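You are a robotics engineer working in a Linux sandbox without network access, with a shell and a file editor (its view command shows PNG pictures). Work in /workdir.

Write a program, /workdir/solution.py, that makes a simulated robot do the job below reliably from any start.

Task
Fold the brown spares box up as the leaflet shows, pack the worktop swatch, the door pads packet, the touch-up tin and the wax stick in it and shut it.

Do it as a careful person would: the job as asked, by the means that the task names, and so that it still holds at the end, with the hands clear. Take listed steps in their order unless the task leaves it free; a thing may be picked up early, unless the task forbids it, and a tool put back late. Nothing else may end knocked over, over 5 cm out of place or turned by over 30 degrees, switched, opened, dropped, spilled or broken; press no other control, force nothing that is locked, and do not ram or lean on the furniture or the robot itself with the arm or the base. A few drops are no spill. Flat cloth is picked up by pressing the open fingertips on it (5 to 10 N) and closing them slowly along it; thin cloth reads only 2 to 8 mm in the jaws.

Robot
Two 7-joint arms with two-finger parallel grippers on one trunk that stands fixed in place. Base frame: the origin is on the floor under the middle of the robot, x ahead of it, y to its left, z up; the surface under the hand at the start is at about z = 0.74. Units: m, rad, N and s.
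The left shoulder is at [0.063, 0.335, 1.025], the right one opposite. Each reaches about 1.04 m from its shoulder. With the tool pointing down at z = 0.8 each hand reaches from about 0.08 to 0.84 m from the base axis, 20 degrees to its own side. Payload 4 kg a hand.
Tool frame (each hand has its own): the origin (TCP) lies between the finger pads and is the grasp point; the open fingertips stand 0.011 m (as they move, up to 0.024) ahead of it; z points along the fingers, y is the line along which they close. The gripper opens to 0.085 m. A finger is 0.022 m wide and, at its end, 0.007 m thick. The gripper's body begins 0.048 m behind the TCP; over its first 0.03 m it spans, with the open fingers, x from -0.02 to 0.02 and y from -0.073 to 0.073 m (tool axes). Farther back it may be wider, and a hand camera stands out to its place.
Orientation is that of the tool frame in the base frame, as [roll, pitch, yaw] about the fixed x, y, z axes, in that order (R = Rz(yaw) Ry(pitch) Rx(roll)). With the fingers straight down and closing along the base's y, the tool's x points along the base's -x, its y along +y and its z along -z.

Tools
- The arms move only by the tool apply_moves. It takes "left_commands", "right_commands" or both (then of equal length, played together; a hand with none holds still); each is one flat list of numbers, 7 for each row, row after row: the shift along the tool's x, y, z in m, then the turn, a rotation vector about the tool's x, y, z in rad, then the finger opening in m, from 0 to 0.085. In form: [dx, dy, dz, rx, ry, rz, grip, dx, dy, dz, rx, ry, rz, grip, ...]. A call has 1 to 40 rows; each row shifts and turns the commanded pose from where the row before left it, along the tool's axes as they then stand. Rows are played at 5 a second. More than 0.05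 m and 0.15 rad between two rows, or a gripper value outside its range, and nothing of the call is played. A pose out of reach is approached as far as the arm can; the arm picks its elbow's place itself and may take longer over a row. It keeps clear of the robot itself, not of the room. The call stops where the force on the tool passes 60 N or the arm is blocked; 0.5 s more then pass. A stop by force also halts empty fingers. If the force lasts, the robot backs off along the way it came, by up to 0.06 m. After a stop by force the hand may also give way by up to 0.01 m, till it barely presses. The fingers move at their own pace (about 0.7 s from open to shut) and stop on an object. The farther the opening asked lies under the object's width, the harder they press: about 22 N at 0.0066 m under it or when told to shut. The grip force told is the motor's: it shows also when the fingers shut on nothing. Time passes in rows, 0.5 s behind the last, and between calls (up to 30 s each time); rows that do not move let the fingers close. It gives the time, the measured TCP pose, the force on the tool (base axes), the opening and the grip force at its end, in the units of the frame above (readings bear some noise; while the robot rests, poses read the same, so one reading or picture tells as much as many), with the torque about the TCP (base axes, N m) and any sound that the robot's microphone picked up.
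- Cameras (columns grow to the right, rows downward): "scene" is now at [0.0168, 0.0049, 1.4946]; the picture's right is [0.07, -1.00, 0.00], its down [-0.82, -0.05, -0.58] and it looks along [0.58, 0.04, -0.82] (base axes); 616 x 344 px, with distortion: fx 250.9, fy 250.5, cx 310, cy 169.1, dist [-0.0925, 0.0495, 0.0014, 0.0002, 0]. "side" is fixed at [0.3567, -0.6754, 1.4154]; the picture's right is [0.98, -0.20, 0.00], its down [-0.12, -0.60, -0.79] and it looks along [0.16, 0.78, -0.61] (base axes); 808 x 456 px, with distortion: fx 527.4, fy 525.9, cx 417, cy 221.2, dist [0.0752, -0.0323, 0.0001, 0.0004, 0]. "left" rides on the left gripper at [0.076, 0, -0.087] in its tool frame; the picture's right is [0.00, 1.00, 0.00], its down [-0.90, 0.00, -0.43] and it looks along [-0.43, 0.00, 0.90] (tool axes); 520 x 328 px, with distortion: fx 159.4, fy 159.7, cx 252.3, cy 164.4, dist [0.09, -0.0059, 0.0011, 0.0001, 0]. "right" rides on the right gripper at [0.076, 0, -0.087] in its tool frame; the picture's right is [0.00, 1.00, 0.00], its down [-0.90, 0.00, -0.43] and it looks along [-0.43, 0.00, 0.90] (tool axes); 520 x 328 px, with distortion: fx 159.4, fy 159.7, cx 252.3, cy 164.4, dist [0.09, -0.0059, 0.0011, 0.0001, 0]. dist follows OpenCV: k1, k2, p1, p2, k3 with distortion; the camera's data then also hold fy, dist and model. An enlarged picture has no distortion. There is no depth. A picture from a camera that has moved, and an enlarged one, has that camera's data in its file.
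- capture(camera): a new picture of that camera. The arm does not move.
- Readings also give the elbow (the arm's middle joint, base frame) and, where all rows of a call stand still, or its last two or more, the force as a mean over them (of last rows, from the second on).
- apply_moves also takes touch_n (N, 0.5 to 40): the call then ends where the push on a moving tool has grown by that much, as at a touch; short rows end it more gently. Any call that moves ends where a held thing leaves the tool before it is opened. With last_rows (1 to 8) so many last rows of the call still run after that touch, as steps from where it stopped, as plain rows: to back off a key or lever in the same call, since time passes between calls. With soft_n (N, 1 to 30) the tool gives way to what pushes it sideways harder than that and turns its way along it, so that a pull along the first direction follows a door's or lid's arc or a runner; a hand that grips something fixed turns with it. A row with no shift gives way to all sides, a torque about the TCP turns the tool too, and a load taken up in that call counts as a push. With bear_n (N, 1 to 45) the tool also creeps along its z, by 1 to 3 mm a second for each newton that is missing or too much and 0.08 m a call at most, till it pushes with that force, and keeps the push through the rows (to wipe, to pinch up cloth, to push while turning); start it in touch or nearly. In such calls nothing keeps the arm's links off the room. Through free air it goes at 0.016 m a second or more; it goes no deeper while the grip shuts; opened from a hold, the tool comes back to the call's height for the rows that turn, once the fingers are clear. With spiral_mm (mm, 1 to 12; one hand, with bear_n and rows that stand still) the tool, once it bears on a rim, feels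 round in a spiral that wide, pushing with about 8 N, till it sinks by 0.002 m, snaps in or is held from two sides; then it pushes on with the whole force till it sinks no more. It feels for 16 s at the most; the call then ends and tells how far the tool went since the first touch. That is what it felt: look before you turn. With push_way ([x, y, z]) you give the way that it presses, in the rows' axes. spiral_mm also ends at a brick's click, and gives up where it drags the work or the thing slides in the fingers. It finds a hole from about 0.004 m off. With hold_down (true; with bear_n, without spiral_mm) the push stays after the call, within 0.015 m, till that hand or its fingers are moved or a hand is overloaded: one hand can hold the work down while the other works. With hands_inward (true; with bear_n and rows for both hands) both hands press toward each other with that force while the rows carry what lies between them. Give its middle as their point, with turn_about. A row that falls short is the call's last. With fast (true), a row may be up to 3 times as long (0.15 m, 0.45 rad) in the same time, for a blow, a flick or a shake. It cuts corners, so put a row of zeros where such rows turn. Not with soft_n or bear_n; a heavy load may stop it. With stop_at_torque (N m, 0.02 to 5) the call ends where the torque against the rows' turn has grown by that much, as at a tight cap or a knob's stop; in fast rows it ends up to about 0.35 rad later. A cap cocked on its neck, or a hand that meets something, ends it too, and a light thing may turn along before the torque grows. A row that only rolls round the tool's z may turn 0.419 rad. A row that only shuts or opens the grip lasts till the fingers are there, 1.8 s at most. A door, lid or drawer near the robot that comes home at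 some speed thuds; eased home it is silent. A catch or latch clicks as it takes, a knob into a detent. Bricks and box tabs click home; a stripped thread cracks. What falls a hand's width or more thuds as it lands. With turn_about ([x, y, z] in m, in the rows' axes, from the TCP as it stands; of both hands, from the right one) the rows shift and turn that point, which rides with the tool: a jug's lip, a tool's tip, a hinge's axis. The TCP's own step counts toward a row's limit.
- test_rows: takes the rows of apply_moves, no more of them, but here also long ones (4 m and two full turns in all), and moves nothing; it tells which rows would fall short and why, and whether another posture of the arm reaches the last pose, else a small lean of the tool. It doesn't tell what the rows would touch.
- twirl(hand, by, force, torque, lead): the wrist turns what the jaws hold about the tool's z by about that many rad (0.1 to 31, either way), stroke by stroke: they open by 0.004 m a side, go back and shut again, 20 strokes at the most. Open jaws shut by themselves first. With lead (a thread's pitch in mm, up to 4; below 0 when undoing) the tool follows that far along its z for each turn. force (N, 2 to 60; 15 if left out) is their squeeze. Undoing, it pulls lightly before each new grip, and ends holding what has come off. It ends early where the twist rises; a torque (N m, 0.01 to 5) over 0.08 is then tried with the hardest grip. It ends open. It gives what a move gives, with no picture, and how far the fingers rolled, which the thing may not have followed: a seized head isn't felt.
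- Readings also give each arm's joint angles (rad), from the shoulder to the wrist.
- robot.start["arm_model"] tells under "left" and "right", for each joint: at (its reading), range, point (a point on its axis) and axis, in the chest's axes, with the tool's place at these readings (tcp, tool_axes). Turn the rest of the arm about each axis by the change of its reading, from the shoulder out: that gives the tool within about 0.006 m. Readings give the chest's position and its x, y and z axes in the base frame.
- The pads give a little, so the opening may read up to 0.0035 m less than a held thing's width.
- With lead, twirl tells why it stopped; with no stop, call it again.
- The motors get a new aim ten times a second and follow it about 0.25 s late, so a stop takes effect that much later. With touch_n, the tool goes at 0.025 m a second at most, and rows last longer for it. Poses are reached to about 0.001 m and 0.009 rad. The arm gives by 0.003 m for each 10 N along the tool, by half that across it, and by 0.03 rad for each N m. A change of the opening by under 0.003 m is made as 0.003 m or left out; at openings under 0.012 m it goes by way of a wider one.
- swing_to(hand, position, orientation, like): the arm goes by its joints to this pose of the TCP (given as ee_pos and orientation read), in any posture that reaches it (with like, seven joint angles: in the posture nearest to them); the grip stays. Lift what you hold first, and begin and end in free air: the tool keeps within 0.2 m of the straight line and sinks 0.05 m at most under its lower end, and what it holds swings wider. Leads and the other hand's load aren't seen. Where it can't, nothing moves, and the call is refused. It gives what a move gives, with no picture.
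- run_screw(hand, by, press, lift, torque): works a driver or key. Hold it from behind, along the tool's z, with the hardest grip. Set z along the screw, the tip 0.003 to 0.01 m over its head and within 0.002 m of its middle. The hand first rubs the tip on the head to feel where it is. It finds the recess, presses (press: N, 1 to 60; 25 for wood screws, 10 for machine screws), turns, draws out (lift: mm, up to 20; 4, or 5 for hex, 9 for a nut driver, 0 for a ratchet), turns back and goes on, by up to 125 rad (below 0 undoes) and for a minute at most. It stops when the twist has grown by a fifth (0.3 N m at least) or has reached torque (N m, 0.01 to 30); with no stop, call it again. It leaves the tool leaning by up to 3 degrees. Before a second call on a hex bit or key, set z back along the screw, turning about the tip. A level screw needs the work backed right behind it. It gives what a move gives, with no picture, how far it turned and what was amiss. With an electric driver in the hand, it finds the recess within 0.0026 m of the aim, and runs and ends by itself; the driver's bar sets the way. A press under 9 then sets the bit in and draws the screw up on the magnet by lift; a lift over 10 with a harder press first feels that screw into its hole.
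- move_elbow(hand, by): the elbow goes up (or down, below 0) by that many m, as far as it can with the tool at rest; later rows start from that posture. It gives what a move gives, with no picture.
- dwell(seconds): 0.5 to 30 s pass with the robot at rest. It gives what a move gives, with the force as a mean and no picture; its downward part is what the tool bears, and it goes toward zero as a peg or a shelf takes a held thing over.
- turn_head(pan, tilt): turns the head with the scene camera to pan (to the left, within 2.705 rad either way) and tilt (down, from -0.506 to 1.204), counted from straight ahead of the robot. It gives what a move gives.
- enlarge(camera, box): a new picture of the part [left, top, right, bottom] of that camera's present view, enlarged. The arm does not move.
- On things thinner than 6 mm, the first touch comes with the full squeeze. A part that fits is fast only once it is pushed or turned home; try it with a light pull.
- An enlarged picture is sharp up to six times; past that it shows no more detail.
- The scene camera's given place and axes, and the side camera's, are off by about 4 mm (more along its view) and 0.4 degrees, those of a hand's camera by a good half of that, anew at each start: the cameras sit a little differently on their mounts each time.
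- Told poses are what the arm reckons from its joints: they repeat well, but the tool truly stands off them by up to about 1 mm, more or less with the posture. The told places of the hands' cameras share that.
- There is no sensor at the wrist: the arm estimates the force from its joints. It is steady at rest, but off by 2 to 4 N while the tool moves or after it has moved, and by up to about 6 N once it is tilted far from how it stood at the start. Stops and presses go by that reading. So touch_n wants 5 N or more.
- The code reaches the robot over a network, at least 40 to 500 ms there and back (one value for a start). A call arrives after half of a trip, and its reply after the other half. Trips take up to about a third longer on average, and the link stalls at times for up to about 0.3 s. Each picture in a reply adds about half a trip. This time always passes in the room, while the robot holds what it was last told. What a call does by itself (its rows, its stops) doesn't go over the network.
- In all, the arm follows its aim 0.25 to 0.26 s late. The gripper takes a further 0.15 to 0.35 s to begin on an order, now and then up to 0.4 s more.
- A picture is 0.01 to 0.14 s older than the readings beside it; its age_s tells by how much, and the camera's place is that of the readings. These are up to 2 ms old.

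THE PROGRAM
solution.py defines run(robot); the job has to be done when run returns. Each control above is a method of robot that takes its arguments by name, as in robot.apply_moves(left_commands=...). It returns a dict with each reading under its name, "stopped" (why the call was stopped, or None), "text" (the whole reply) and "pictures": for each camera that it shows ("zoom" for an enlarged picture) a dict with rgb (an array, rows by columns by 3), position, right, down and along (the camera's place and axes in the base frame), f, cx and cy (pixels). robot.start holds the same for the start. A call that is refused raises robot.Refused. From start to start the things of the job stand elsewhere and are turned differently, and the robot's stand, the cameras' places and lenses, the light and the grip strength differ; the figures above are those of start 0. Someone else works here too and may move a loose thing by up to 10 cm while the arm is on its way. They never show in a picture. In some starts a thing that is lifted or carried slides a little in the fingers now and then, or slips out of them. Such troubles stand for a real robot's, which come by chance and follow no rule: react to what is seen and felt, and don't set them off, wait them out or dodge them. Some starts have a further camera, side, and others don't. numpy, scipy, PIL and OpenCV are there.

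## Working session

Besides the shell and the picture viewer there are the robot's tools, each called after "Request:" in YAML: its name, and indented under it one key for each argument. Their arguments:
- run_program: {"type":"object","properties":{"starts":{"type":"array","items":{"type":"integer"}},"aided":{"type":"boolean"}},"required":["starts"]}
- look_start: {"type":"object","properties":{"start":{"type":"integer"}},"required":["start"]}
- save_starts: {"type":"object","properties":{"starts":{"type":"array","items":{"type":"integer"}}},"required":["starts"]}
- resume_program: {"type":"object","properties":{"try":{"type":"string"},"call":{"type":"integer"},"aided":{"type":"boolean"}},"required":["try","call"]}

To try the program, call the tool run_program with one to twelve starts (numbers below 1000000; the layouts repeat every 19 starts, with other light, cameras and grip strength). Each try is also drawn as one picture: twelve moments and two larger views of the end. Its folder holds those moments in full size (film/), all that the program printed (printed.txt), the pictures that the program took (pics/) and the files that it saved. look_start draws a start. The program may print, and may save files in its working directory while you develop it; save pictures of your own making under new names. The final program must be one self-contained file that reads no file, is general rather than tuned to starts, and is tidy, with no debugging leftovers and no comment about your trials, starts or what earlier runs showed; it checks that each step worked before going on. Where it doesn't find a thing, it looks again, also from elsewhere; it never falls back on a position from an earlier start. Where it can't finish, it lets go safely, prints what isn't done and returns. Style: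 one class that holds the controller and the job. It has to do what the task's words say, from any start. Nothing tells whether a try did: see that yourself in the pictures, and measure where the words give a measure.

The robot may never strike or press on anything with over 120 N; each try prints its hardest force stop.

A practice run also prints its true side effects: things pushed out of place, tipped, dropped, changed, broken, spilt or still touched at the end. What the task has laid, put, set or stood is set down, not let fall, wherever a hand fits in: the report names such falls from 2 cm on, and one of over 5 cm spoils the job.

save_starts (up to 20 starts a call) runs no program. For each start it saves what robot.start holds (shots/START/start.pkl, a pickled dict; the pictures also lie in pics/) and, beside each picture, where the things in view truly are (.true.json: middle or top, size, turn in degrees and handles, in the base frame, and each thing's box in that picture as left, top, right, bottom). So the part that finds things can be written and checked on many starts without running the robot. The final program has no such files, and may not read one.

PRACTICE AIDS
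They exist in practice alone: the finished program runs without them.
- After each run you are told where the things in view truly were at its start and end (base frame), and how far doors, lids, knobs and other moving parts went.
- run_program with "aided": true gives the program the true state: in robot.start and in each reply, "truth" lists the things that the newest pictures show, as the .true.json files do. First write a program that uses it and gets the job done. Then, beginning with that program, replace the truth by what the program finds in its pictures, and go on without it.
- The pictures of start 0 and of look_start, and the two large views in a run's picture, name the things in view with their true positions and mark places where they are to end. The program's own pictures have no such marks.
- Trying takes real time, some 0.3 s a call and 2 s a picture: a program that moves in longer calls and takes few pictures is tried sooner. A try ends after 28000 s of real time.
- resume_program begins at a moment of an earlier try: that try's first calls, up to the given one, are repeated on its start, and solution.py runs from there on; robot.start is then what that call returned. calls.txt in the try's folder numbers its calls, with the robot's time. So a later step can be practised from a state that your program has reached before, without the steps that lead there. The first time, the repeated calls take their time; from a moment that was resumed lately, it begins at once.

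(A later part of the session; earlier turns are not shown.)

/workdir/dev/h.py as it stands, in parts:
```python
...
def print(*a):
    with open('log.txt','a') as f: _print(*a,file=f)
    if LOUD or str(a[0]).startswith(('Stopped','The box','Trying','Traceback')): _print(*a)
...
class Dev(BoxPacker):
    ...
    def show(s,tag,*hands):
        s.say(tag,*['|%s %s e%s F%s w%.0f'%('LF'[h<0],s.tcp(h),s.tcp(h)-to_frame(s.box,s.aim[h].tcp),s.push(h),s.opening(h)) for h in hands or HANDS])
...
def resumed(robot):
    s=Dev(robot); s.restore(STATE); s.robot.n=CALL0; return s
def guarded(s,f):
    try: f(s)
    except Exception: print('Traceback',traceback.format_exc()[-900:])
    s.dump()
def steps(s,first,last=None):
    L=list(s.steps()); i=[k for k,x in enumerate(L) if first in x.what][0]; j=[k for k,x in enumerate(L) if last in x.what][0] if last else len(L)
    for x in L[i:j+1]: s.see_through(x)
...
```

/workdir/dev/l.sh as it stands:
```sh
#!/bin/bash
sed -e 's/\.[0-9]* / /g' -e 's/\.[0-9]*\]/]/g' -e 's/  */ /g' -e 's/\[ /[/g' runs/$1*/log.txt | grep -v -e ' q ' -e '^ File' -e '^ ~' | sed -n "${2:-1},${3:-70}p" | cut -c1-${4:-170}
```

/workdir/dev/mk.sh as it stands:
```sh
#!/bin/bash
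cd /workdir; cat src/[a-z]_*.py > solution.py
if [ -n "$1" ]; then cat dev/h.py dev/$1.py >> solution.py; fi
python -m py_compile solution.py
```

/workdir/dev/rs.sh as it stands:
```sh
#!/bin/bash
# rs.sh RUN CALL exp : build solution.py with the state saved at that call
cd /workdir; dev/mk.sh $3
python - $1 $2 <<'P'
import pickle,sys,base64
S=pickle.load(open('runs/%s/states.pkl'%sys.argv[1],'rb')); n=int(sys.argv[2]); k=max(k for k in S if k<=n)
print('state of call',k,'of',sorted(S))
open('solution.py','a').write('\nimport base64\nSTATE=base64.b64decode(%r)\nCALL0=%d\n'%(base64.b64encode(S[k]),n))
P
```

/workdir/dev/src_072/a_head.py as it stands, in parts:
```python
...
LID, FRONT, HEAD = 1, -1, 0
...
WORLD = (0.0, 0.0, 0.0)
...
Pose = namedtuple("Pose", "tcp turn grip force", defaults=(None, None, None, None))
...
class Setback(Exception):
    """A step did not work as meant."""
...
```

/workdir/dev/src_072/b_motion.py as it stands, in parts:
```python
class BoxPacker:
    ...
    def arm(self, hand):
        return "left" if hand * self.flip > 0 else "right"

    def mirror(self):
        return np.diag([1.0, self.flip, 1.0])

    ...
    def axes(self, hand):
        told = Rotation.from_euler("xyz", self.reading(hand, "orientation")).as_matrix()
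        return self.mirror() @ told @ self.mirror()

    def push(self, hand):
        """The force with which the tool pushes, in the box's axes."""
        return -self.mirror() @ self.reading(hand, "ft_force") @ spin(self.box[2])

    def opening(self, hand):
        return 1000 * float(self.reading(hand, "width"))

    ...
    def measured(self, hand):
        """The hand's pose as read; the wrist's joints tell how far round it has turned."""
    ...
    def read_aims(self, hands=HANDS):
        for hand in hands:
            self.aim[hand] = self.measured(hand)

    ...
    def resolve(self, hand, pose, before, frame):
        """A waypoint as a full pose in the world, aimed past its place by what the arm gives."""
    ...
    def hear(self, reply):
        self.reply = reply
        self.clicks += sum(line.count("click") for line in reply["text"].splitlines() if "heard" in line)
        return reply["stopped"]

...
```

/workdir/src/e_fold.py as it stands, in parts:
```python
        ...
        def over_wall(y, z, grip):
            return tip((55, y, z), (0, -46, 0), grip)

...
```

Request:
run_program:
  starts: [1915,1916,1917,1918]

```text
start 1915: the program ran to its end; ended at 826 s after 473 calls; force stops 0; side effects: none; picture: runs/075_start1915/film.png
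truly, at the start (base frame, m): brown spares box middle [0.599, 0.112, 0.741], turned 167.0 degrees; worktop swatch middle [0.795, 0.302, 0.75], turned 44.0 degrees; brown spares box inside top [0.598, 0.11, 0.743], turned 167.0 degrees; door pads packet middle [0.575, -0.325, 0.75], turned -92.0 degrees; touch-up tin middle [0.491, 0.361, 0.753], turned -88.0 degrees; wax stick middle [0.676, 0.381, 0.749], turned -124.0 degrees; brown spares box lid middle [0.547, -0.105, 0.741], turned to 0.0 degrees (shut 90.0, open 0.0); brown spares box lid flap middle [0.523, -0.207, 0.741], turned to 0.0 degrees (shut 90.0, open 0.0); brown spares box right lid wing middle [0.441, -0.084, 0.741], turned to 0.0 degrees (shut 90.0, open 0.0); brown spares box right front ear middle [0.509, 0.249, 0.741], turned to -0.0 degrees (shut 90.0, open 0.0); brown spares box left lid wing middle [0.652, -0.134, 0.741], turned to 0.0 degrees (shut 90.0, open 0.0); brown spares box back wall middle [0.572, 0.001, 0.741], turned to -0.0 degrees (shut 90.0, open 0.0); brown spares box inner wall middle [0.639, 0.283, 0.741], turned to -0.0 degrees (shut 90.0, open 0.0); brown spares box wall top middle [0.632, 0.253, 0.741], turned to -0.0 degrees (shut 90.0, open 0.0); brown spares box right back ear middle [0.457, 0.03, 0.741], turned to 0.0 degrees (shut 90.0, open 0.0); brown spares box front wall middle [0.625, 0.223, 0.741], turned to -0.0 degrees (shut 90.0, open 0.0)
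truly, at the end (base frame, m): brown spares box middle [0.466, 0.067, 0.741], turned -180.0 degrees; worktop swatch middle [0.439, 0.099, 0.753], turned 90.0 degrees; brown spares box inside top [0.466, 0.066, 0.743], turned -180.0 degrees; door pads packet middle [0.495, 0.032, 0.753], turned -90.0 degrees; touch-up tin middle [0.434, 0.03, 0.756], turned -64.0 degrees; wax stick middle [0.506, 0.097, 0.752], turned -180.0 degrees; brown spares box wall top middle [0.466, 0.151, 0.797], turned to 85.1 degrees (shut 90.0, open 0.0); brown spares box front wall middle [0.466, 0.154, 0.769], turned to 89.5 degrees (shut 90.0, open 0.0); brown spares box right front ear middle [0.403, 0.15, 0.769], turned to 89.6 degrees (shut 90.0, open 0.0); brown spares box inner wall middle [0.466, 0.147, 0.77], turned to 94.1 degrees (shut 90.0, open 0.0); brown spares box lid flap middle [0.466, 0.143, 0.767], turned to 87.8 degrees (shut 90.0, open 0.0); brown spares box left front ear middle [0.528, 0.151, 0.769], turned to 89.6 degrees (shut 90.0, open 0.0); brown spares box lid middle [0.466, 0.062, 0.793], turned to 92.3 degrees (shut 90.0, open 0.0); brown spares box right lid wing middle [0.381, 0.065, 0.772], turned to 95.6 degrees (shut 90.0, open 0.0); brown spares box right side middle [0.374, 0.067, 0.769], turned to 89.5 degrees (shut 90.0, open 0.0); brown spares box left lid wing middle [0.551, 0.065, 0.772], turned to 96.8 degrees (shut 90.0, open 0.0)
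truly, parts that move: brown spares box lid turns from 90 (shut) to 0 (open) degrees: 0 at the start, 0 to 92.3 on the way, 92.3 at the end; brown spares box lid flap turns from 90 (shut) to 0 (open) degrees: 0 at the start, 0 to 102.9 on the way, 87.8 at the end; brown spares box right lid wing turns from 90 (shut) to 0 (open) degrees: 0 at the start, 0 to 167.1 on the way, 95.6 at the end; brown spares box right front ear turns from 90 (shut) to 0 (open) degrees: -0 at the start, -40.2 to 160.1 on the way, 89.6 at the end; brown spares box left lid wing turns from 90 (shut) to 0 (open) degrees: 0 at the start, 0 to 169.5 on the way, 96.8 at the end; brown spares box back wall turns from 90 (shut) to 0 (open) degrees: -0 at the start, -0.1 to 90.5 on the way, 90 at the end; brown spares box inner wall turns from 90 (shut) to 0 (open) degrees: -0 at the start, -0 to 124.9 on the way, 94.1 at the end; brown spares box wall top turns from 90 (shut) to 0 (open) degrees: -0 at the start, -0 to 89.3 on the way, 85.1 at the end
The box is folded, packed and shut.

start 1916: the program ran to its end; ended at 798 s after 428 calls; force stops 0; side effects: none; picture: runs/075_start1916/film.png
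truly, at the start (base frame, m): brown spares box middle [0.543, 0.092, 0.741], turned -159.0 degrees; worktop swatch middle [0.57, 0.36, 0.75], turned 15.0 degrees; brown spares box inside top [0.543, 0.09, 0.743], turned -159.0 degrees; door pads packet middle [0.644, -0.406, 0.75], turned 126.0 degrees; touch-up tin middle [0.453, 0.357, 0.753], turned 178.0 degrees; wax stick middle [0.585, 0.482, 0.749], turned -127.0 degrees; brown spares box right side middle [0.431, 0.049, 0.741], turned to 0.0 degrees (shut 90.0, open 0.0); brown spares box right back ear middle [0.472, -0.056, 0.741], turned to 0.0 degrees (shut 90.0, open 0.0); brown spares box right front ear middle [0.391, 0.154, 0.741], turned to -0.0 degrees (shut 90.0, open 0.0); brown spares box right lid wing middle [0.522, -0.159, 0.741], turned to 0.0 degrees (shut 90.0, open 0.0); brown spares box inner wall middle [0.48, 0.256, 0.741], turned to -0.0 degrees (shut 90.0, open 0.0); brown spares box back wall middle [0.583, -0.015, 0.741], turned to -0.0 degrees (shut 90.0, open 0.0); brown spares box wall top middle [0.491, 0.227, 0.741], turned to -0.0 degrees (shut 90.0, open 0.0); brown spares box left front ear middle [0.613, 0.239, 0.741], turned to -0.0 degrees (shut 90.0, open 0.0); brown spares box front wall middle [0.502, 0.198, 0.741], turned to -0.0 degrees (shut 90.0, open 0.0); brown spares box lid middle [0.622, -0.117, 0.741], turned to 0.0 degrees (shut 90.0, open 0.0)
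truly, at the end (base frame, m): brown spares box middle [0.462, 0.062, 0.741], turned -180.0 degrees; worktop swatch middle [0.434, 0.093, 0.753], turned 91.0 degrees; brown spares box inside top [0.462, 0.061, 0.743], turned -180.0 degrees; door pads packet middle [0.49, 0.026, 0.753], turned 90.0 degrees; touch-up tin middle [0.43, 0.024, 0.756], turned -153.0 degrees; wax stick middle [0.5, 0.092, 0.752], turned -180.0 degrees; brown spares box wall top middle [0.462, 0.146, 0.797], turned to 83.0 degrees (shut 90.0, open 0.0); brown spares box front wall middle [0.462, 0.149, 0.769], turned to 89.5 degrees (shut 90.0, open 0.0); brown spares box right front ear middle [0.399, 0.145, 0.769], turned to 89.6 degrees (shut 90.0, open 0.0); brown spares box inner wall middle [0.462, 0.142, 0.77], turned to 96.2 degrees (shut 90.0, open 0.0); brown spares box lid flap middle [0.462, 0.139, 0.767], turned to 87.9 degrees (shut 90.0, open 0.0); brown spares box left front ear middle [0.524, 0.146, 0.769], turned to 89.6 degrees (shut 90.0, open 0.0); brown spares box lid middle [0.462, 0.057, 0.793], turned to 92.3 degrees (shut 90.0, open 0.0); brown spares box right lid wing middle [0.378, 0.059, 0.772], turned to 96.9 degrees (shut 90.0, open 0.0); brown spares box right side middle [0.371, 0.062, 0.769], turned to 89.5 degrees (shut 90.0, open 0.0); brown spares box left lid wing middle [0.546, 0.061, 0.772], turned to 97.9 degrees (shut 90.0, open 0.0)
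truly, parts that move: brown spares box right side turns from 90 (shut) to 0 (open) degrees: 0 at the start, 0 to 150.6 on the way, 89.5 at the end; brown spares box right back ear turns from 90 (shut) to 0 (open) degrees: 0 at the start, -42.9 to 159.8 on the way, 89.6 at the end; brown spares box right front ear turns from 90 (shut) to 0 (open) degrees: -0 at the start, -43 to 159.6 on the way, 89.6 at the end; brown spares box right lid wing turns from 90 (shut) to 0 (open) degrees: 0 at the start, 0 to 169.1 on the way, 96.9 at the end; brown spares box inner wall turns from 90 (shut) to 0 (open) degrees: -0 at the start, -0 to 124.7 on the way, 96.2 at the end; brown spares box back wall turns from 90 (shut) to 0 (open) degrees: -0 at the start, -0.1 to 90.5 on the way, 90 at the end; brown spares box wall top turns from 90 (shut) to 0 (open) degrees: -0 at the start, -0 to 88.4 on the way, 83 at the end; brown spares box left front ear turns from 90 (shut) to 0 (open) degrees: -0 at the start, -41.9 to 161.3 on the way, 89.6 at the end
The box is folded, packed and shut.

start 1917: the program ran to its end; ended at 900 s after 465 calls; force stops 0; side effects: none; picture: runs/075_start1917/film.png
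truly, at the start (base frame, m): brown spares box middle [0.51, 0.115, 0.741], turned -152.0 degrees; worktop swatch middle [0.569, 0.366, 0.75], turned 22.0 degrees; brown spares box inside top [0.511, 0.114, 0.743], turned -152.0 degrees; door pads packet middle [0.589, -0.402, 0.75], turned -162.0 degrees; touch-up tin middle [0.737, 0.379, 0.753], turned -136.0 degrees; wax stick middle [0.77, 0.272, 0.749], turned 19.0 degrees; brown spares box inner wall middle [0.428, 0.271, 0.741], turned to -0.0 degrees (shut 90.0, open 0.0); brown spares box wall top middle [0.442, 0.244, 0.741], turned to -0.0 degrees (shut 90.0, open 0.0); brown spares box front wall middle [0.456, 0.216, 0.741], turned to -0.0 degrees (shut 90.0, open 0.0); brown spares box right back ear middle [0.457, -0.04, 0.741], turned to 0.0 degrees (shut 90.0, open 0.0); brown spares box left front ear middle [0.563, 0.27, 0.741], turned to -0.0 degrees (shut 90.0, open 0.0); brown spares box right lid wing middle [0.519, -0.136, 0.741], turned to 0.0 degrees (shut 90.0, open 0.0); brown spares box right front ear middle [0.352, 0.159, 0.741], turned to -0.0 degrees (shut 90.0, open 0.0); brown spares box back wall middle [0.563, 0.014, 0.741], turned to -0.0 degrees (shut 90.0, open 0.0); brown spares box right side middle [0.404, 0.06, 0.741], turned to 0.0 degrees (shut 90.0, open 0.0); brown spares box lid middle [0.614, -0.082, 0.741], turned to 0.0 degrees (shut 90.0, open 0.0)
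truly, at the end (base frame, m): brown spares box middle [0.466, 0.062, 0.741], turned -179.0 degrees; worktop swatch middle [0.438, 0.091, 0.753], turned 91.0 degrees; brown spares box inside top [0.466, 0.06, 0.743], turned -179.0 degrees; door pads packet middle [0.494, 0.026, 0.753], turned 90.0 degrees; touch-up tin middle [0.432, 0.024, 0.756], turned -122.0 degrees; wax stick middle [0.503, 0.092, 0.752], turned 1.0 degrees; brown spares box wall top middle [0.465, 0.146, 0.797], turned to 86.3 degrees (shut 90.0, open 0.0); brown spares box front wall middle [0.465, 0.149, 0.769], turned to 89.5 degrees (shut 90.0, open 0.0); brown spares box right front ear middle [0.402, 0.145, 0.769], turned to 89.6 degrees (shut 90.0, open 0.0); brown spares box inner wall middle [0.465, 0.142, 0.77], turned to 92.9 degrees (shut 90.0, open 0.0); brown spares box lid flap middle [0.465, 0.138, 0.767], turned to 87.8 degrees (shut 90.0, open 0.0); brown spares box left front ear middle [0.527, 0.146, 0.769], turned to 89.6 degrees (shut 90.0, open 0.0); brown spares box lid middle [0.466, 0.057, 0.793], turned to 92.3 degrees (shut 90.0, open 0.0); brown spares box right lid wing middle [0.381, 0.059, 0.772], turned to 95.4 degrees (shut 90.0, open 0.0); brown spares box right side middle [0.374, 0.061, 0.769], turned to 89.5 degrees (shut 90.0, open 0.0); brown spares box left lid wing middle [0.549, 0.061, 0.772], turned to 98.6 degrees (shut 90.0, open 0.0)
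truly, parts that move: brown spares box inner wall turns from 90 (shut) to 0 (open) degrees: -0 at the start, -0 to 126.1 on the way, 92.9 at the end; brown spares box wall top turns from 90 (shut) to 0 (open) degrees: -0 at the start, -0 to 88 on the way, 86.3 at the end; brown spares box front wall turns from 90 (shut) to 0 (open) degrees: -0 at the start, -0 to 90.7 on the way, 89.5 at the end; brown spares box right back ear turns from 90 (shut) to 0 (open) degrees: 0 at the start, -36.2 to 162.7 on the way, 89.6 at the end; brown spares box left front ear turns from 90 (shut) to 0 (open) degrees: -0 at the start, -36.4 to 159.9 on the way, 89.6 at the end; brown spares box right lid wing turns from 90 (shut) to 0 (open) degrees: 0 at the start, 0 to 166.2 on the way, 95.4 at the end; brown spares box right front ear turns from 90 (shut) to 0 (open) degrees: -0 at the start, -36.2 to 157.9 on the way, 89.6 at the end; brown spares box back wall turns from 90 (shut) to 0 (open) degrees: -0 at the start, -0.1 to 90.5 on the way, 90 at the end
The box is folded, packed and shut.

start 1918: the program ran to its end; ended at 896 s after 500 calls; force stops 1, the hardest at 63 N; side effects: none; picture: runs/075_start1918/film.png
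truly, at the start (base frame, m): brown spares box middle [0.597, 0.139, 0.741], turned 161.0 degrees; worktop swatch middle [0.714, 0.485, 0.75], turned 174.0 degrees; brown spares box inside top [0.596, 0.138, 0.743], turned 161.0 degrees; door pads packet middle [0.603, -0.314, 0.75], turned 9.0 degrees; touch-up tin middle [0.52, 0.479, 0.753], turned 41.0 degrees; wax stick middle [0.737, 0.379, 0.749], turned -143.0 degrees; brown spares box right lid wing middle [0.42, -0.039, 0.741], turned to 0.0 degrees (shut 90.0, open 0.0); brown spares box lid middle [0.523, -0.072, 0.741], turned to 0.0 degrees (shut 90.0, open 0.0); brown spares box lid flap middle [0.489, -0.17, 0.741], turned to 0.0 degrees (shut 90.0, open 0.0); brown spares box right back ear middle [0.447, 0.072, 0.741], turned to 0.0 degrees (shut 90.0, open 0.0); brown spares box back wall middle [0.559, 0.031, 0.741], turned to -0.0 degrees (shut 90.0, open 0.0); brown spares box left lid wing middle [0.624, -0.111, 0.741], turned to 0.0 degrees (shut 90.0, open 0.0); brown spares box right front ear middle [0.522, 0.285, 0.741], turned to -0.0 degrees (shut 90.0, open 0.0); brown spares box left back ear middle [0.672, -0.006, 0.741], turned to 0.0 degrees (shut 90.0, open 0.0); brown spares box right side middle [0.485, 0.179, 0.741], turned to 0.0 degrees (shut 90.0, open 0.0); brown spares box inner wall middle [0.655, 0.305, 0.741], turned to -0.0 degrees (shut 90.0, open 0.0)
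truly, at the end (base frame, m): brown spares box middle [0.519, 0.079, 0.741], turned -180.0 degrees; worktop swatch middle [0.492, 0.108, 0.753], turned -90.0 degrees; brown spares box inside top [0.519, 0.077, 0.743], turned -180.0 degrees; door pads packet middle [0.547, 0.043, 0.753], turned -90.0 degrees; touch-up tin middle [0.486, 0.041, 0.756], turned 57.0 degrees; wax stick middle [0.558, 0.109, 0.752], turned -180.0 degrees; brown spares box wall top middle [0.519, 0.162, 0.797], turned to 85.6 degrees (shut 90.0, open 0.0); brown spares box front wall middle [0.519, 0.166, 0.769], turned to 89.5 degrees (shut 90.0, open 0.0); brown spares box right front ear middle [0.456, 0.162, 0.769], turned to 89.6 degrees (shut 90.0, open 0.0); brown spares box inner wall middle [0.519, 0.159, 0.77], turned to 93.7 degrees (shut 90.0, open 0.0); brown spares box lid flap middle [0.519, 0.155, 0.767], turned to 87.8 degrees (shut 90.0, open 0.0); brown spares box left front ear middle [0.581, 0.162, 0.769], turned to 89.6 degrees (shut 90.0, open 0.0); brown spares box lid middle [0.519, 0.074, 0.793], turned to 92.3 degrees (shut 90.0, open 0.0); brown spares box right lid wing middle [0.434, 0.076, 0.772], turned to 96.2 degrees (shut 90.0, open 0.0); brown spares box right side middle [0.427, 0.079, 0.769], turned to 89.5 degrees (shut 90.0, open 0.0); brown spares box left lid wing middle [0.603, 0.077, 0.772], turned to 98.6 degrees (shut 90.0, open 0.0)
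truly, parts that move: brown spares box right lid wing turns from 90 (shut) to 0 (open) degrees: 0 at the start, 0 to 168.1 on the way, 96.2 at the end; brown spares box lid turns from 90 (shut) to 0 (open) degrees: 0 at the start, -0.3 to 92.3 on the way, 92.3 at the end; brown spares box lid flap turns from 90 (shut) to 0 (open) degrees: 0 at the start, 0 to 101.6 on the way, 87.8 at the end; brown spares box right back ear turns from 90 (shut) to 0 (open) degrees: 0 at the start, -37.7 to 158.6 on the way, 89.6 at the end; brown spares box back wall turns from 90 (shut) to 0 (open) degrees: -0 at the start, -0.1 to 90.5 on the way, 90 at the end; brown spares box left lid wing turns from 90 (shut) to 0 (open) degrees: 0 at the start, 0 to 172 on the way, 98.6 at the end; brown spares box right front ear turns from 90 (shut) to 0 (open) degrees: -0 at the start, -37.8 to 158.4 on the way, 89.6 at the end; brown spares box left back ear turns from 90 (shut) to 0 (open) degrees: 0 at the start, -39.5 to 161.1 on the way, 89.6 at the end
Trying to fold the far side up: the fingers slipped off the card's edge.
Trying to fold the far side up: the move was stopped: stopped in row 6 (right hand): the force on the tool passed its limit at 63 N (the readings are from after the stop); the commanded pose is now the measured one.
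The box is folded, packed and shut.
```

```bash
cd /workdir; dev/l.sh 075_start1918 1 40; sed -n 25,85p runs/075_start1918/forces.txt | cut -c1-130
```

```text
#13 t20 == lay the blank out
#18 t24 items door [608 315 351 ] touc [523 -482 139 ] work [718 -486 6 ] wax [741 -381 143 ]
 match door right foot 0 0 [600 314 351 ]
#36 t52 items door [609 401 351 ] touc [523 -482 139 ] work [718 -486 6 ] wax [741 -381 143 ]
#42 t63 box [600 -139 19] 
#52 t79 box [516 -73 1] 
#70 t93 box [513 -73 1] 
#70 t93 == fold the far side up
Trying to fold the far side up: the fingers slipped off the card's edge.
#89 t130 box [510 -71 -0] fs=2 fbe=1 ffe=-0
#94 t135 items door [605 400 351 ] touc [517 -478 139 ] work [711 -483 6 ] wax [735 -379 143 ]
#100 t144 box [510 -71 -0] 
 !103 stopped in row 6 (right hand): the force on the tool passed its limit at 63 N (the readings are from after the stop); the commanded pose is now the measured one
Trying to fold the far side up: the move was stopped: stopped in row 6 (right hand): the force on the tool passed its limit at 63 N (the readings are from after the stop)
#112 t161 box [510 -71 -0] fs=2 fbe=1 ffe=-1
#117 t166 items door [605 400 351 ] touc [517 -478 139 ] work [711 -483 6 ] wax [735 -379 143 ]
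#123 t176 box [510 -71 -0] 
#147 t232 box [508 -73 -2] fs=85 fbe=-17 ffe=-17
#147 t232 == fold the near side up
#172 t284 box [510 -73 -1 ] ns=84 nbe=-16 nfe=-16
#172 t284 == fold the far back ear in
#184 t308 box [510 -73 -0] fbe=85 fs=84
#184 t308 == fold the far front ear in
#196 t331 box [509 -71 -1] ffe=82 fs=84
#196 t331 == fold the near back ear in
#208 t355 box [510 -73 -2] nbe=82 ns=84
#208 t355 == fold the near front ear in
#220 t378 box [510 -71 -1] nfe=84 ns=85
#220 t378 == lock the front wall
 !264 heard: click, click
#273 t483 box [516 -78 -0] front=90 top=96 inner=89
#273 t483 == fold the far wing
#297 t540 box [518 -78 1 ] fw=101
#297 t540 == fold the near wing
#321 t592 box [518 -79 -0] nw=97
#321 t592 == fold the flap
#345 t640 box [519 -78 -0] flap=51
#345 t640 == raise the back wall
#362 t679 box [518 -78 -0] back=26 lid=2
#362 t679 == pack the door pads packet
37 apply 59 [-1  1 -1] [-1  2  0] [-34  14 -10 104   3  62  24] [-38  15 -15 104   4  61  22]
38 apply 60 [-1  1 -1] [0 2 0] [-34  14 -10 104   3  62  24] [-38  15 -15 104   4  61  22]
39 apply 63 [ 0  1 -1] [-1  2  1] [-10  26 -16  87   8  67  -7] [  5  31 -22  81  12  71 -28]
43 apply 66 [0 1 0] [0 0 1] [ 10  54 -17  78  18  51 -11] [ 21  48 -13  89  14  44 -59]
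44 apply 68 [1 1 0] [-1  0  2] [  9  54 -17  77  18  51 -11] [ 20  48 -14  89  14  44 -59]
45 apply 73 [ 6  4 10] [-1  6 14] [ 27  48  -9  92  10  41 -43] [  5  46 -19 101  22  37 -33]
46 apply 75 [ 0  1 -1] [-1  2  2] [ 26  48  -9  91  10  41 -43] [  5  45 -19 101  22  37 -33]
47 apply 76 [ 0  1 -1] [-3  2  2] [ 27  48  -9  92  10  41 -43] [  5  45 -19 101  22  37 -33]
48 apply 77 [ 1  0 -1] [0 0 0] [ 25  37 -10  85   8  58 -41] [  1  34 -24  95  15  54 -27]
49 apply 79 [ 0 -1  1] [0 1 0] [  3  21 -11  95   4  65 -14] [ -8  22 -25  95  10  65 -20]
53 apply 81 [0 0 0] [0 1 0] [  3  21 -11  95   4  65 -15] [ -8  23 -25  95  10  65 -20]
54 apply 82 [0 0 0] [0 1 0] [  3  21 -11  95   4  65 -15] [ -8  22 -25  95  10  65 -20]
55 apply 85 [-1  0 -1] [0 0 1] [  20   25    9   88   -4   68 -101] [  14   26   -5   86    2   68 -110]
59 apply 86 [-1  0 -2] [-2  1  2] [  20   25    9   88   -4   68 -100] [  14   26   -5   86    2   68 -109]
60 apply 87 [-1  0 -2] [-2  0  1] [  20   25    9   88   -4   68 -100] [  14   26   -5   86    2   68 -109]
61 apply 90 [0 1 0] [-2  0  0] [  1  21 -11  95   5  65 -13] [ -6  23 -25  94  11  65 -22]
65 apply 92 [0 1 0] [-1  0  1] [  1  21 -11  95   4  65 -13] [ -6  23 -25  94  11  65 -23]
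66 apply 92 [0 1 0] [-1  0  1] [  1  21 -11  95   4  65 -13] [ -6  23 -25  94  11  65 -23]
67 apply 93 [ 0  0 -1] [0 1 1] [  1  21 -11  96   4  64 -13] [ -6  23 -25  94  10  65 -23]
71 apply 98 [ 0  3 -2] [0 1 0] [  1  21 -11  95   4  64 -13] [  24   48  -12   94  -16   28 -109]
72 apply 99 [ 0  3 -2] [-1  2  0] [  1  21 -11  95   4  64 -13] [  24   48  -12   94  -16   28 -109]
73 apply 101 [ 0  3 -2] [-11  -1  30] [  1  21 -11  95   4  64 -13] [  23   49  -13   94  -17   28 -107]
74 apply 102 [ 0  3 -2] [-12  -2  38] [  1  21 -11  95   4  64 -13] [  23   49  -13   95  -17   27 -107]
75 apply 108 [1 1 0] [-10   0  36] [ 10  72 -43  44  42  75 142] [  22   49  -13   95  -17   27 -107]
76 apply 109 [-1  2  0] [-10   0  37] [ 10  72 -43  44  42  75 142] [  22   49  -13   95  -17   27 -107]
77 apply 112 [ 7 -2  5] [-10   0  36] [  9  70 -42  51  42  70 138] [  22   49  -13   95  -17   27 -107]
78 apply 113 [14 -3  3] [-10   0  36] [  8  69 -42  53  43  69 138] [  22   49  -13   95  -17   27 -107]
79 apply 114 [24 -4  6] [-11   0  36] [  8  69 -42  55  43  67 136] [  22   49  -13   95  -17   27 -107]
80 apply 117 [ 2  1 -2] [-11  -1  37] [  8  66 -43  58  42  69 136] [  23   49  -13   95  -17   27 -107]
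81 apply 119 [ 2  1 -2] [-11   0  37] [  8  66 -43  58  42  69 136] [  23   49  -13   95  -17   27 -107]
82 apply 119 [ 2  1 -2] [-11  -1  38] [  8  66 -43  58  42  69 136] [  23   49  -13   95  -17   27 -107]
83 apply 121 [0 0 0] [-2  0  0] [  8  59 -45  52  38  81 139] [  24   39  -11   91  -15   41 -112]
84 apply 123 [-1  1  0] [-2  1  2] [  8  59 -45  52  38  81 139] [  24   40  -11   92  -15   38 -112]
85 apply 124 [ 0  1 -1] [-2  1  0] [  8  59 -45  52  38  81 139] [  24   38  -10   91  -15   41 -113]
86 apply 130 [ 1  0 -2] [-1  1 -1] [  2  21  -9  96   3  64 -12] [ -6  24 -26  96  12  63 -24]
90 apply 132 [ 0  0 -1] [-1  0  1] [  2  20  -9  96   3  64 -12] [ -6  26 -25  98  13  60 -25]
91 apply 133 [ 0  0 -1] [-1  0  1] [  2  20  -9  96   3  64 -12] [ -6  26 -25  98  13  60 -25]
92 apply 135 [ 0  0 -1] [-1  1 -1] [-27  14   0 104   0  62  27] [-43  16 -20 106   7  59  19]
95 apply 141 [0 0 0] [0 2 2] [-27  15   0 104   0  61  28] [-42  17 -20 108   8  56  17]
96 apply 142 [0 0 0] [0 2 2] [-27  15   0 104   0  61  28] [-42  17 -20 108   8  56  17]
97 apply 144 [ 0  1 -1] [-1  0  2] [  1  20 -11  96   4  64 -13] [ -6  24 -27  96  13  63 -25]
101 apply 149 [0 1 0] [-11  -5  34] [  1  20 -11  96   4  64 -13] [  23   49  -13   94  -14   29 -108]
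102 apply 150 [0 1 0] [-6 -7 25] [  1  20 -11  96   4  64 -13] [  22   49  -13   94  -14   28 -108]
103 apply 152 [ 0  0 -1] [-4  0  8] [  1  20 -11  96   4  64 -13] [  22   48  -14   95  -15   28 -107]
104 apply 153 [ 1  0 -1] [-5  0  8] [  1  20 -11  96   4  64 -13] [  22   48  -14   95  -15   28 -107]
105 apply 154 [ 1  0 -1] [-5  0  8] [  1  20 -11  96   4  64 -13] [  22   48  -14   95  -15   28 -107]
106 apply 156 [0 0 0] [-2  1  2] [  1  20 -11  96   4  64 -13] [  24   37  -11   90  -15   44 -111]
107 apply 156 [0 0 0] [-1  2  2] [  1  20 -11  96   4  64 -13] [  24   37  -11   90  -15   44 -111]
108 apply 157 [0 0 0] [-2  1  1] [  1  20 -11  96   4  64 -13] [  24   37  -11   90  -15   44 -111]
109 apply 161 [ 1  1 -1] [-1  2  0] [  1  20 -11  96   4  64 -13] [ -7  23 -27  94  12  65 -23]
113 apply 163 [ 1  1 -1] [0 2 1] [  1  20 -11  96   4  64 -13] [ -7  23 -27  94  12  65 -24]
114 apply 164 [ 1  1 -1] [0 2 1] [  1  20 -11  96   4  64 -13] [ -7  23 -27  94  12  65 -24]
115 apply 166 [0 1 1] [ 0  1 -1] [-28  14  -1 104   0  62  27] [-41  15 -19 104   6  62  21]
118 apply 172 [0 0 1] [-1  0  0] [-28  14  -1 104   0  62  27] [-41  15 -19 104   6  61  20]
119 apply 173 [0 0 0] [-1  0  0] [-28  14  -1 104   0  62  27] [-41  15 -19 104   6  61  20]
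120 apply 176 [-2  0  1] [0 0 0] [  2  20 -10  95   4  65 -13] [ -6  23 -26  94  11  65 -23]
124 apply 180 [-1  0  0] [0 1 2] [  2  20 -10  95   4  65 -13] [  23   48  -13   94  -15   29 -108]
125 apply 181 [-1  0  0] [-3  0  2] [  2  20 -10  95   4  65 -13] [  23   48  -13   94  -15   29 -108]
126 apply 183 [-1  0  0] [-10   0  30] [  2  20 -10  95   4  65 -13] [  22   49  -14   94  -16   28 -107]
127 apply 184 [-2  0  0] [-9  0 37] [  2  20 -10  95   4  65 -13] [  22   49  -14   95  -16   27 -106]
128 apply 191 [0 0 0] [-9 -1 39] [ 10  71 -41  46  40  74 140] [  22   49  -14   95  -16   27 -106]
```

View /workdir/runs/075_start1918/film.png

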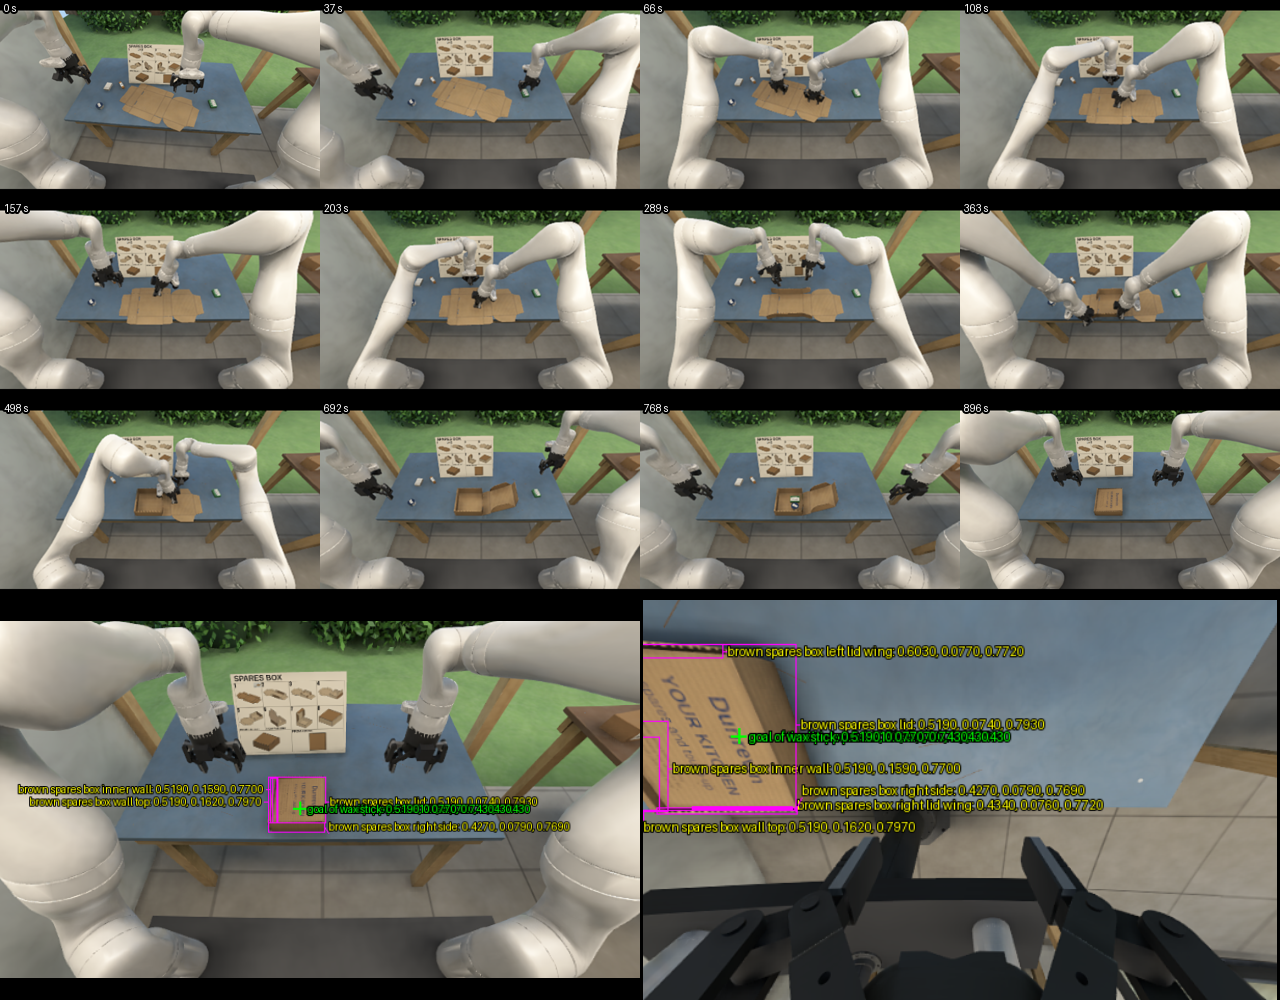

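```bash
cd /workdir; grep -h "held thing" runs/*/printed.txt runs/*/log.txt 2>/dev/null | cut -c1-400 | sed 's/[0-9]\+/N/g' | sort | uniq -c | sort -rn | head -5; ls runs/072_start1905; sed -n 170,190p runs/072_start1905/calls.txt | cut -c1-200; grep -n '!' runs/072_start1905/log.txt | head
```

```text
      3 Trying to pack the touch-up tin: the move was stopped: stopped in row N (left hand): the held thing left the tool; the commanded pose is now the measured one.
      3    ! stopped in row N (right hand): the held thing left the tool; the commanded pose is now the measured one
      3    ! stopped in row N (right hand): the held thing left the tool
      3    ! stopped in row N (left hand): the held thing left the tool; the commanded pose is now the measured one
      2 Trying to pack the worktop swatch: the move was stopped: stopped in row N (left hand): the held thing left the tool; the commanded pose is now the measured one.
calls.txt
film
film.png
fine.pkl
log.txt
pics
printed.txt
saved.pkl
solution.py
states.pkl
170 343.9 s apply_moves
171 345.1 s apply_moves
172 349.0 s apply_moves
173 350.0 s apply_moves
174 353.2 s apply_moves
175 354.6 s apply_moves
176 355.6 s apply_moves
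177 357.4 s apply_moves
178 360.0 s apply_moves
179 363.8 s apply_moves
180 364.8 s apply_moves
181 366.2 s apply_moves
182 367.9 s apply_moves
183 371.9 s apply_moves
184 380.0 s apply_moves
185 383.2 s apply_moves
186 387.5 s apply_moves
187 391.5 s apply_moves
188 393.0 s apply_moves
189 395.5 s apply_moves
190 396.5 s apply_moves
30:   !188 stopped in row 3 (right hand): the force on the tool passed its limit at 60 N (the readings are from after the stop); the commanded pose is now the measured one
37:   !221 heard: click, click
```

```bash
cd /workdir; for r in runs/075_*; do echo $r; awk '{print}' $r/forces.txt | python -c "
import sys,re
for l in sys.stdin:
    m=re.findall(r'\[([^\]]*)\]',l); F=[[int(x) for x in a.split()] for a in m[:2]]
    n=[sum(x*x for x in f)**.5 for f in F]
    if max(n)>47: print(l[:120].rstrip(), [round(x) for x in n])
"; done
```

```text
runs/075_start1915
runs/075_start1916
204 apply 384 [-6  0 51] [ 3  1 -1] [ 51  50  19  91 -55  37 -86] [  1  14 -14 104   4  61 -16] [51, 3]
228 apply 443 [ 4  2 47] [ 3 -1 -1] [ 51  49  18  94 -55  35 -85] [  2  15 -13 104   4  62 -17] [47, 3]
runs/075_start1917
runs/075_start1918
276 apply 491 [-8  3 49] [1 1 0] [ 41  53  12  83 -43  40 -93] [ -6  23 -26  94  11  65 -23] [50, 1]
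```

```bash
cd /workdir; awk '$1>=178 && $1<=232' runs/075_start1916/forces.txt | cut -c1-130; grep -n "held thing\|!" runs/075_start1916/log.txt | head
```

```text
178 apply 333 [ 0 -1  9] [-2 -6 39] [  8  41 -22 109  19  32 -43] [  30   45   -5  101  -20   27 -105]
179 apply 334 [0 0 9] [-2 -6 39] [ 12  41 -19 108  21  34 -46] [  30   45   -5  101  -20   27 -105]
180 apply 335 [ 0 -2  5] [-2 -6 39] [ 14  42 -18 107  21  34 -47] [  30   45   -5  101  -20   27 -105]
181 apply 337 [-2  0  2] [-1  0  3] [ 31  37   1 119  32  13 -63] [  31   45   -5  101  -20   27 -105]
182 apply 339 [-6 -4  4] [ 1 -2 36] [ 79  59  52 138   9 -34 -68] [  30   45   -5  101  -20   27 -104]
183 apply 341 [-4 -3  6] [ 1 -2 36] [ 78  60  52 138   9 -34 -68] [  30   45   -5  101  -20   27 -104]
184 apply 343 [-8 -2 42] [ 2 -2 36] [ 76  58  50 137  11 -31 -68] [  30   45   -5  100  -20   27 -104]
185 apply 346 [-6 -2 26] [ 1 -2 36] [ 76  58  50 137  11 -31 -68] [  30   45   -5  101  -20   27 -104]
186 apply 348 [-5  1 28] [ 1 -2 36] [ 76  58  50 137  12 -32 -67] [  30   45   -5  101  -20   27 -104]
187 apply 351 [-7  3 45] [ 1 -2 36] [ 76  58  50 137  12 -33 -67] [  30   45   -5  100  -20   27 -104]
188 apply 353 [-7  4 42] [ 2 -2 35] [ 75  58  49 138  12 -34 -67] [  30   45   -5  100  -20   27 -104]
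189 apply 356 [-4  2 28] [ 1 -2 36] [ 75  58  49 138  11 -34 -67] [  30   45   -5  100  -20   27 -104]
190 apply 358 [-2  3 28] [ 1 -3 37] [ 75  58  50 138  11 -34 -67] [  30   45   -5  100  -20   27 -104]
191 apply 361 [-8  3 44] [ 2 -2 35] [ 75  58  49 138  11 -34 -66] [  30   45   -5  100  -20   27 -104]
192 apply 363 [-8  3 43] [ 2 -2 36] [ 74  58  49 137  12 -34 -66] [  30   45   -5  100  -20   27 -104]
193 apply 366 [-8  3 41] [ 2 -2 36] [ 74  58  49 137  12 -34 -66] [  30   45   -5  100  -20   27 -104]
194 apply 367 [-4  6 33] [ 2 -2 36] [ 77  60  50 138   8 -36 -66] [  30   45   -5  100  -20   27 -104]
195 apply 369 [-1  0 -1] [ 1 -2 36] [ 84  56  56 140   5 -31 -64] [  30   45   -5  100  -20   27 -104]
196 apply 371 [-1  0  0] [-2 -2  3] [ 86  64  55 140  -2 -35 -67] [  30   45   -5  100  -20   27 -104]
197 apply 372 [-1  0 -1] [ 2  0 -1] [ 91  51  63 141   2 -25 -60] [  33   32    0   95  -18   44 -109]
198 apply 376 [ 0 -1  0] [3 2 0] [ 35  12  25 113  -5  53  -9] [  1  14 -14 104   4  61 -16]
202 apply 382 [-5  5 27] [2 1 1] [ 53  50  19  93 -53  34 -89] [  1  14 -14 104   4  61 -16]
203 apply 383 [ 7 -5 15] [ 3  1 -1] [ 51  50  19  91 -53  37 -89] [  1  14 -14 104   4  61 -16]
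204 apply 384 [-6  0 51] [ 3  1 -1] [ 51  50  19  91 -55  37 -86] [  1  14 -14 104   4  61 -16]
205 apply 386 [-6 -1 42] [ 3  1 -1] [ 51  51  19  91 -54  38 -87] [  1  14 -14 104   4  61 -16]
206 apply 392 [-6  0 43] [ 1 -1 -1] [ 51  51  19  91 -54  38 -87] [ -3  63 -45  72  45  62 134]
207 apply 393 [-6  0 43] [ 1 -1 -1] [ 51  51  19  91 -54  38 -87] [ -3  63 -45  72  45  62 134]
208 apply 396 [-6  0 42] [7 2 5] [ 51  51  19  91 -54  38 -87] [ -3  62 -44  76  45  59 132]
209 apply 397 [-6  0 43] [14  4  4] [ 51  51  19  91 -54  38 -87] [ -3  61 -44  77  46  58 131]
210 apply 398 [-7  0 44] [26  3  3] [ 51  51  19  91 -54  38 -87] [ -3  60 -43  79  47  56 129]
211 apply 401 [-7  0 44] [26  2  9] [ 51  51  19  91 -54  38 -87] [ -4  58 -44  81  45  58 129]
212 apply 404 [-7  1 44] [1 0 0] [ 51  51  19  91 -54  38 -87] [ -2  62 -44  72  44  63 134]
213 apply 407 [-7  0 44] [2 3 0] [ 51  51  19  91 -54  38 -87] [ -9  62 -45  76  46  61 138]
214 apply 408 [-7  0 43] [1 1 0] [ 51  51  19  91 -54  38 -87] [-10  61 -45  79  46  59 136]
215 apply 410 [-7  0 43] [12  1  2] [ 51  51  19  91 -54  38 -87] [-10  60 -45  81  47  57 135]
216 apply 410 [-7  0 44] [16  2  0] [ 51  51  19  91 -54  38 -87] [-10  60 -45  81  47  57 134]
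217 apply 418 [-7  0 43] [4 1 4] [ 51  51  19  91 -54  38 -87] [-10  65 -47  75  35  77 141]
218 dwell 421 [-7  0 43] [4 1 4] [ 51  51  19  91 -54  38 -87] [-10  65 -47  75  35  77 141]
219 apply 426 [-7  0 43] [ 2  0 -3] [ 51  51  19  91 -54  38 -87] [-12  52 -49  78  40  68 139]
220 apply 427 [-5  6 29] [ 1  0 -1] [ 51  50  19  91 -54  38 -87] [-11  52 -49  78  40  68 139]
221 apply 429 [ 0  0 -1] [ 1  0 -1] [ 54  41  26  87 -45  50 -98] [-12  50 -51  76  39  71 140]
222 apply 435 [0 0 0] [ 0  0 -2] [ 29  15  21 107  -6  60  -5] [  2  15 -13 104   4  62 -17]
226 apply 440 [-4  4 22] [ 3 -1 -1] [ 52  50  20  91 -53  39 -88] [  2  15 -13 104   4  62 -17]
227 apply 441 [-2  2 12] [ 3 -1 -1] [ 52  50  20  91 -53  40 -89] [  2  15 -13 104   4  62 -17]
228 apply 443 [ 4  2 47] [ 3 -1 -1] [ 51  49  18  94 -55  35 -85] [  2  15 -13 104   4  62 -17]
229 apply 444 [ 5  2 42] [ 3 -1 -1] [ 51  50  18  93 -55  36 -86] [  2  15 -13 104   4  62 -17]
230 apply 447 [ 5  2 42] [0 0 0] [ 51  50  18  93 -55  36 -86] [ 30  32  -9 132  16  17 -54]
231 apply 448 [ 5  2 41] [ 0  2 -1] [ 51  50  18  93 -55  36 -86] [ 30  32  -9 133  17  16 -54]
232 apply 451 [ 5  2 42] [-4  0  0] [ 51  50  18  93 -55  36 -86] [ 29  35  -8 131  17  15 -52]
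28:   !192 heard: click, click
71:   !394 stopped in row 4 (left hand): the force on the tool changed by as much as was asked; the commanded pose now lies on the row's line, as far along as the tool got
```

```bash
cd /workdir; python - <<'P'
import glob
def edit(pat, pairs):
    p=glob.glob('src/'+pat)[0]; s=open(p).read()
    for a,b in pairs:
        assert s.count(a)==1,(a,s.count(a))
        s=s.replace(a,b)
    open(p,'w').write(s)
edit('b_*',[('''        """Presses straight down with this force while the jaws go to this opening."""
        down = self.mirror() @ self.axes(hand).T @ (0, 0, -1)
        self.hear(self.robot.apply_moves(**{f"{self.arm(hand)}_commands": [0, 0, 0, 0, 0, 0, grip / 1000] * rows},
                                         bear_n=force, push_way=down.tolist()))
        self.aim[hand] = self.measured(hand)._replace(grip=grip)
''','''        """Presses straight down with this force while the jaws go to this opening, and stays pressing."""
        down = self.mirror() @ self.axes(hand).T @ (0, 0, -1)
        commands = {f"{self.arm(hand)}_commands": [0, 0, 0, 0, 0, 0, grip / 1000] * rows}
        if self.hear(self.robot.apply_moves(**commands, bear_n=force, push_way=down.tolist())):
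            self.read_aims()
        pressing = self.measured(hand)._replace(grip=grip, force=(0, 0, min(0, self.push(hand)[2])))
        self.aim[hand] = self.resolve(hand, pressing, pressing, WORLD)
'''),
('''        self.go({hand: [Pose(place, (hand * azimuth, 0, 0), 85)] for hand, place in places.items()}, 40, WORLD, lenient=True)
''','''        self.go({hand: [Pose(place, (hand * azimuth, 0, 0), 85)] for hand, place in places.items()}, 40, WORLD,
                lenient=True)
        self.read_aims()
''')])
edit('e_*',[('''        self.go({FRONT: [over_wall(-83.3, 20, 14)]}, 6)
        self.go({FRONT: [over_wall(-83.3, 22, 60)] * 3 + [over_wall(-83.3, 90, 60)]}, 15)
''','''        self.go({FRONT: [Pose(grip=60)] * 4 + [over_wall(-83.3, z, 60) for z in (22, 75)]}, 10)
''')])
edit('f_*',[('''        """Puts back what a hand carries, frees what it pinches and lifts both hands."""
        self.read_aims()
''','''        """Puts back what a hand carries, frees what it pinches and lifts both hands."""
''')])
P
cat > dev/x11.py <<'E'
LOUD=1
def job(s):
    g=s.go; n=[0]
    def go(ways,*a,**k):
        r=g(ways,*a,**k)
        if len(ways.get(FRONT,()))==7 and n[0]==0:
            n[0]=1; s.show('before abort'); raise Setback('test abort')
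        if n[0]: s.show('go')
        return r
    s.go=go
    steps(s,'shut')
def run(robot): guarded(resumed(robot),job)
E
grep -n "== shut\|== lock\|== fold the far wing\|== pack" runs/075_start1916/log.txt; dev/rs.sh 075_start1916 407 x11
```

```text
27:#149 t270 == lock the front wall
31:#201 t376 == fold the far wing
43:#289 t575 == pack the door pads packet
51:#319 t626 == pack the touch-up tin
59:#347 t663 == pack the worktop swatch
67:#375 t700 == pack the wax stick
76:#405 t737 == shut the lid
state of call 405 of [24, 34, 52, 77, 101, 113, 125, 137, 149, 201, 225, 249, 272, 289, 319, 347, 375, 405, 428]
```

```bash
cd /workdir; dev/rs.sh 075_start1916 405 x11
```

```text
state of call 405 of [24, 34, 52, 77, 101, 113, 125, 137, 149, 201, 225, 249, 272, 289, 319, 347, 375, 405, 428]
```

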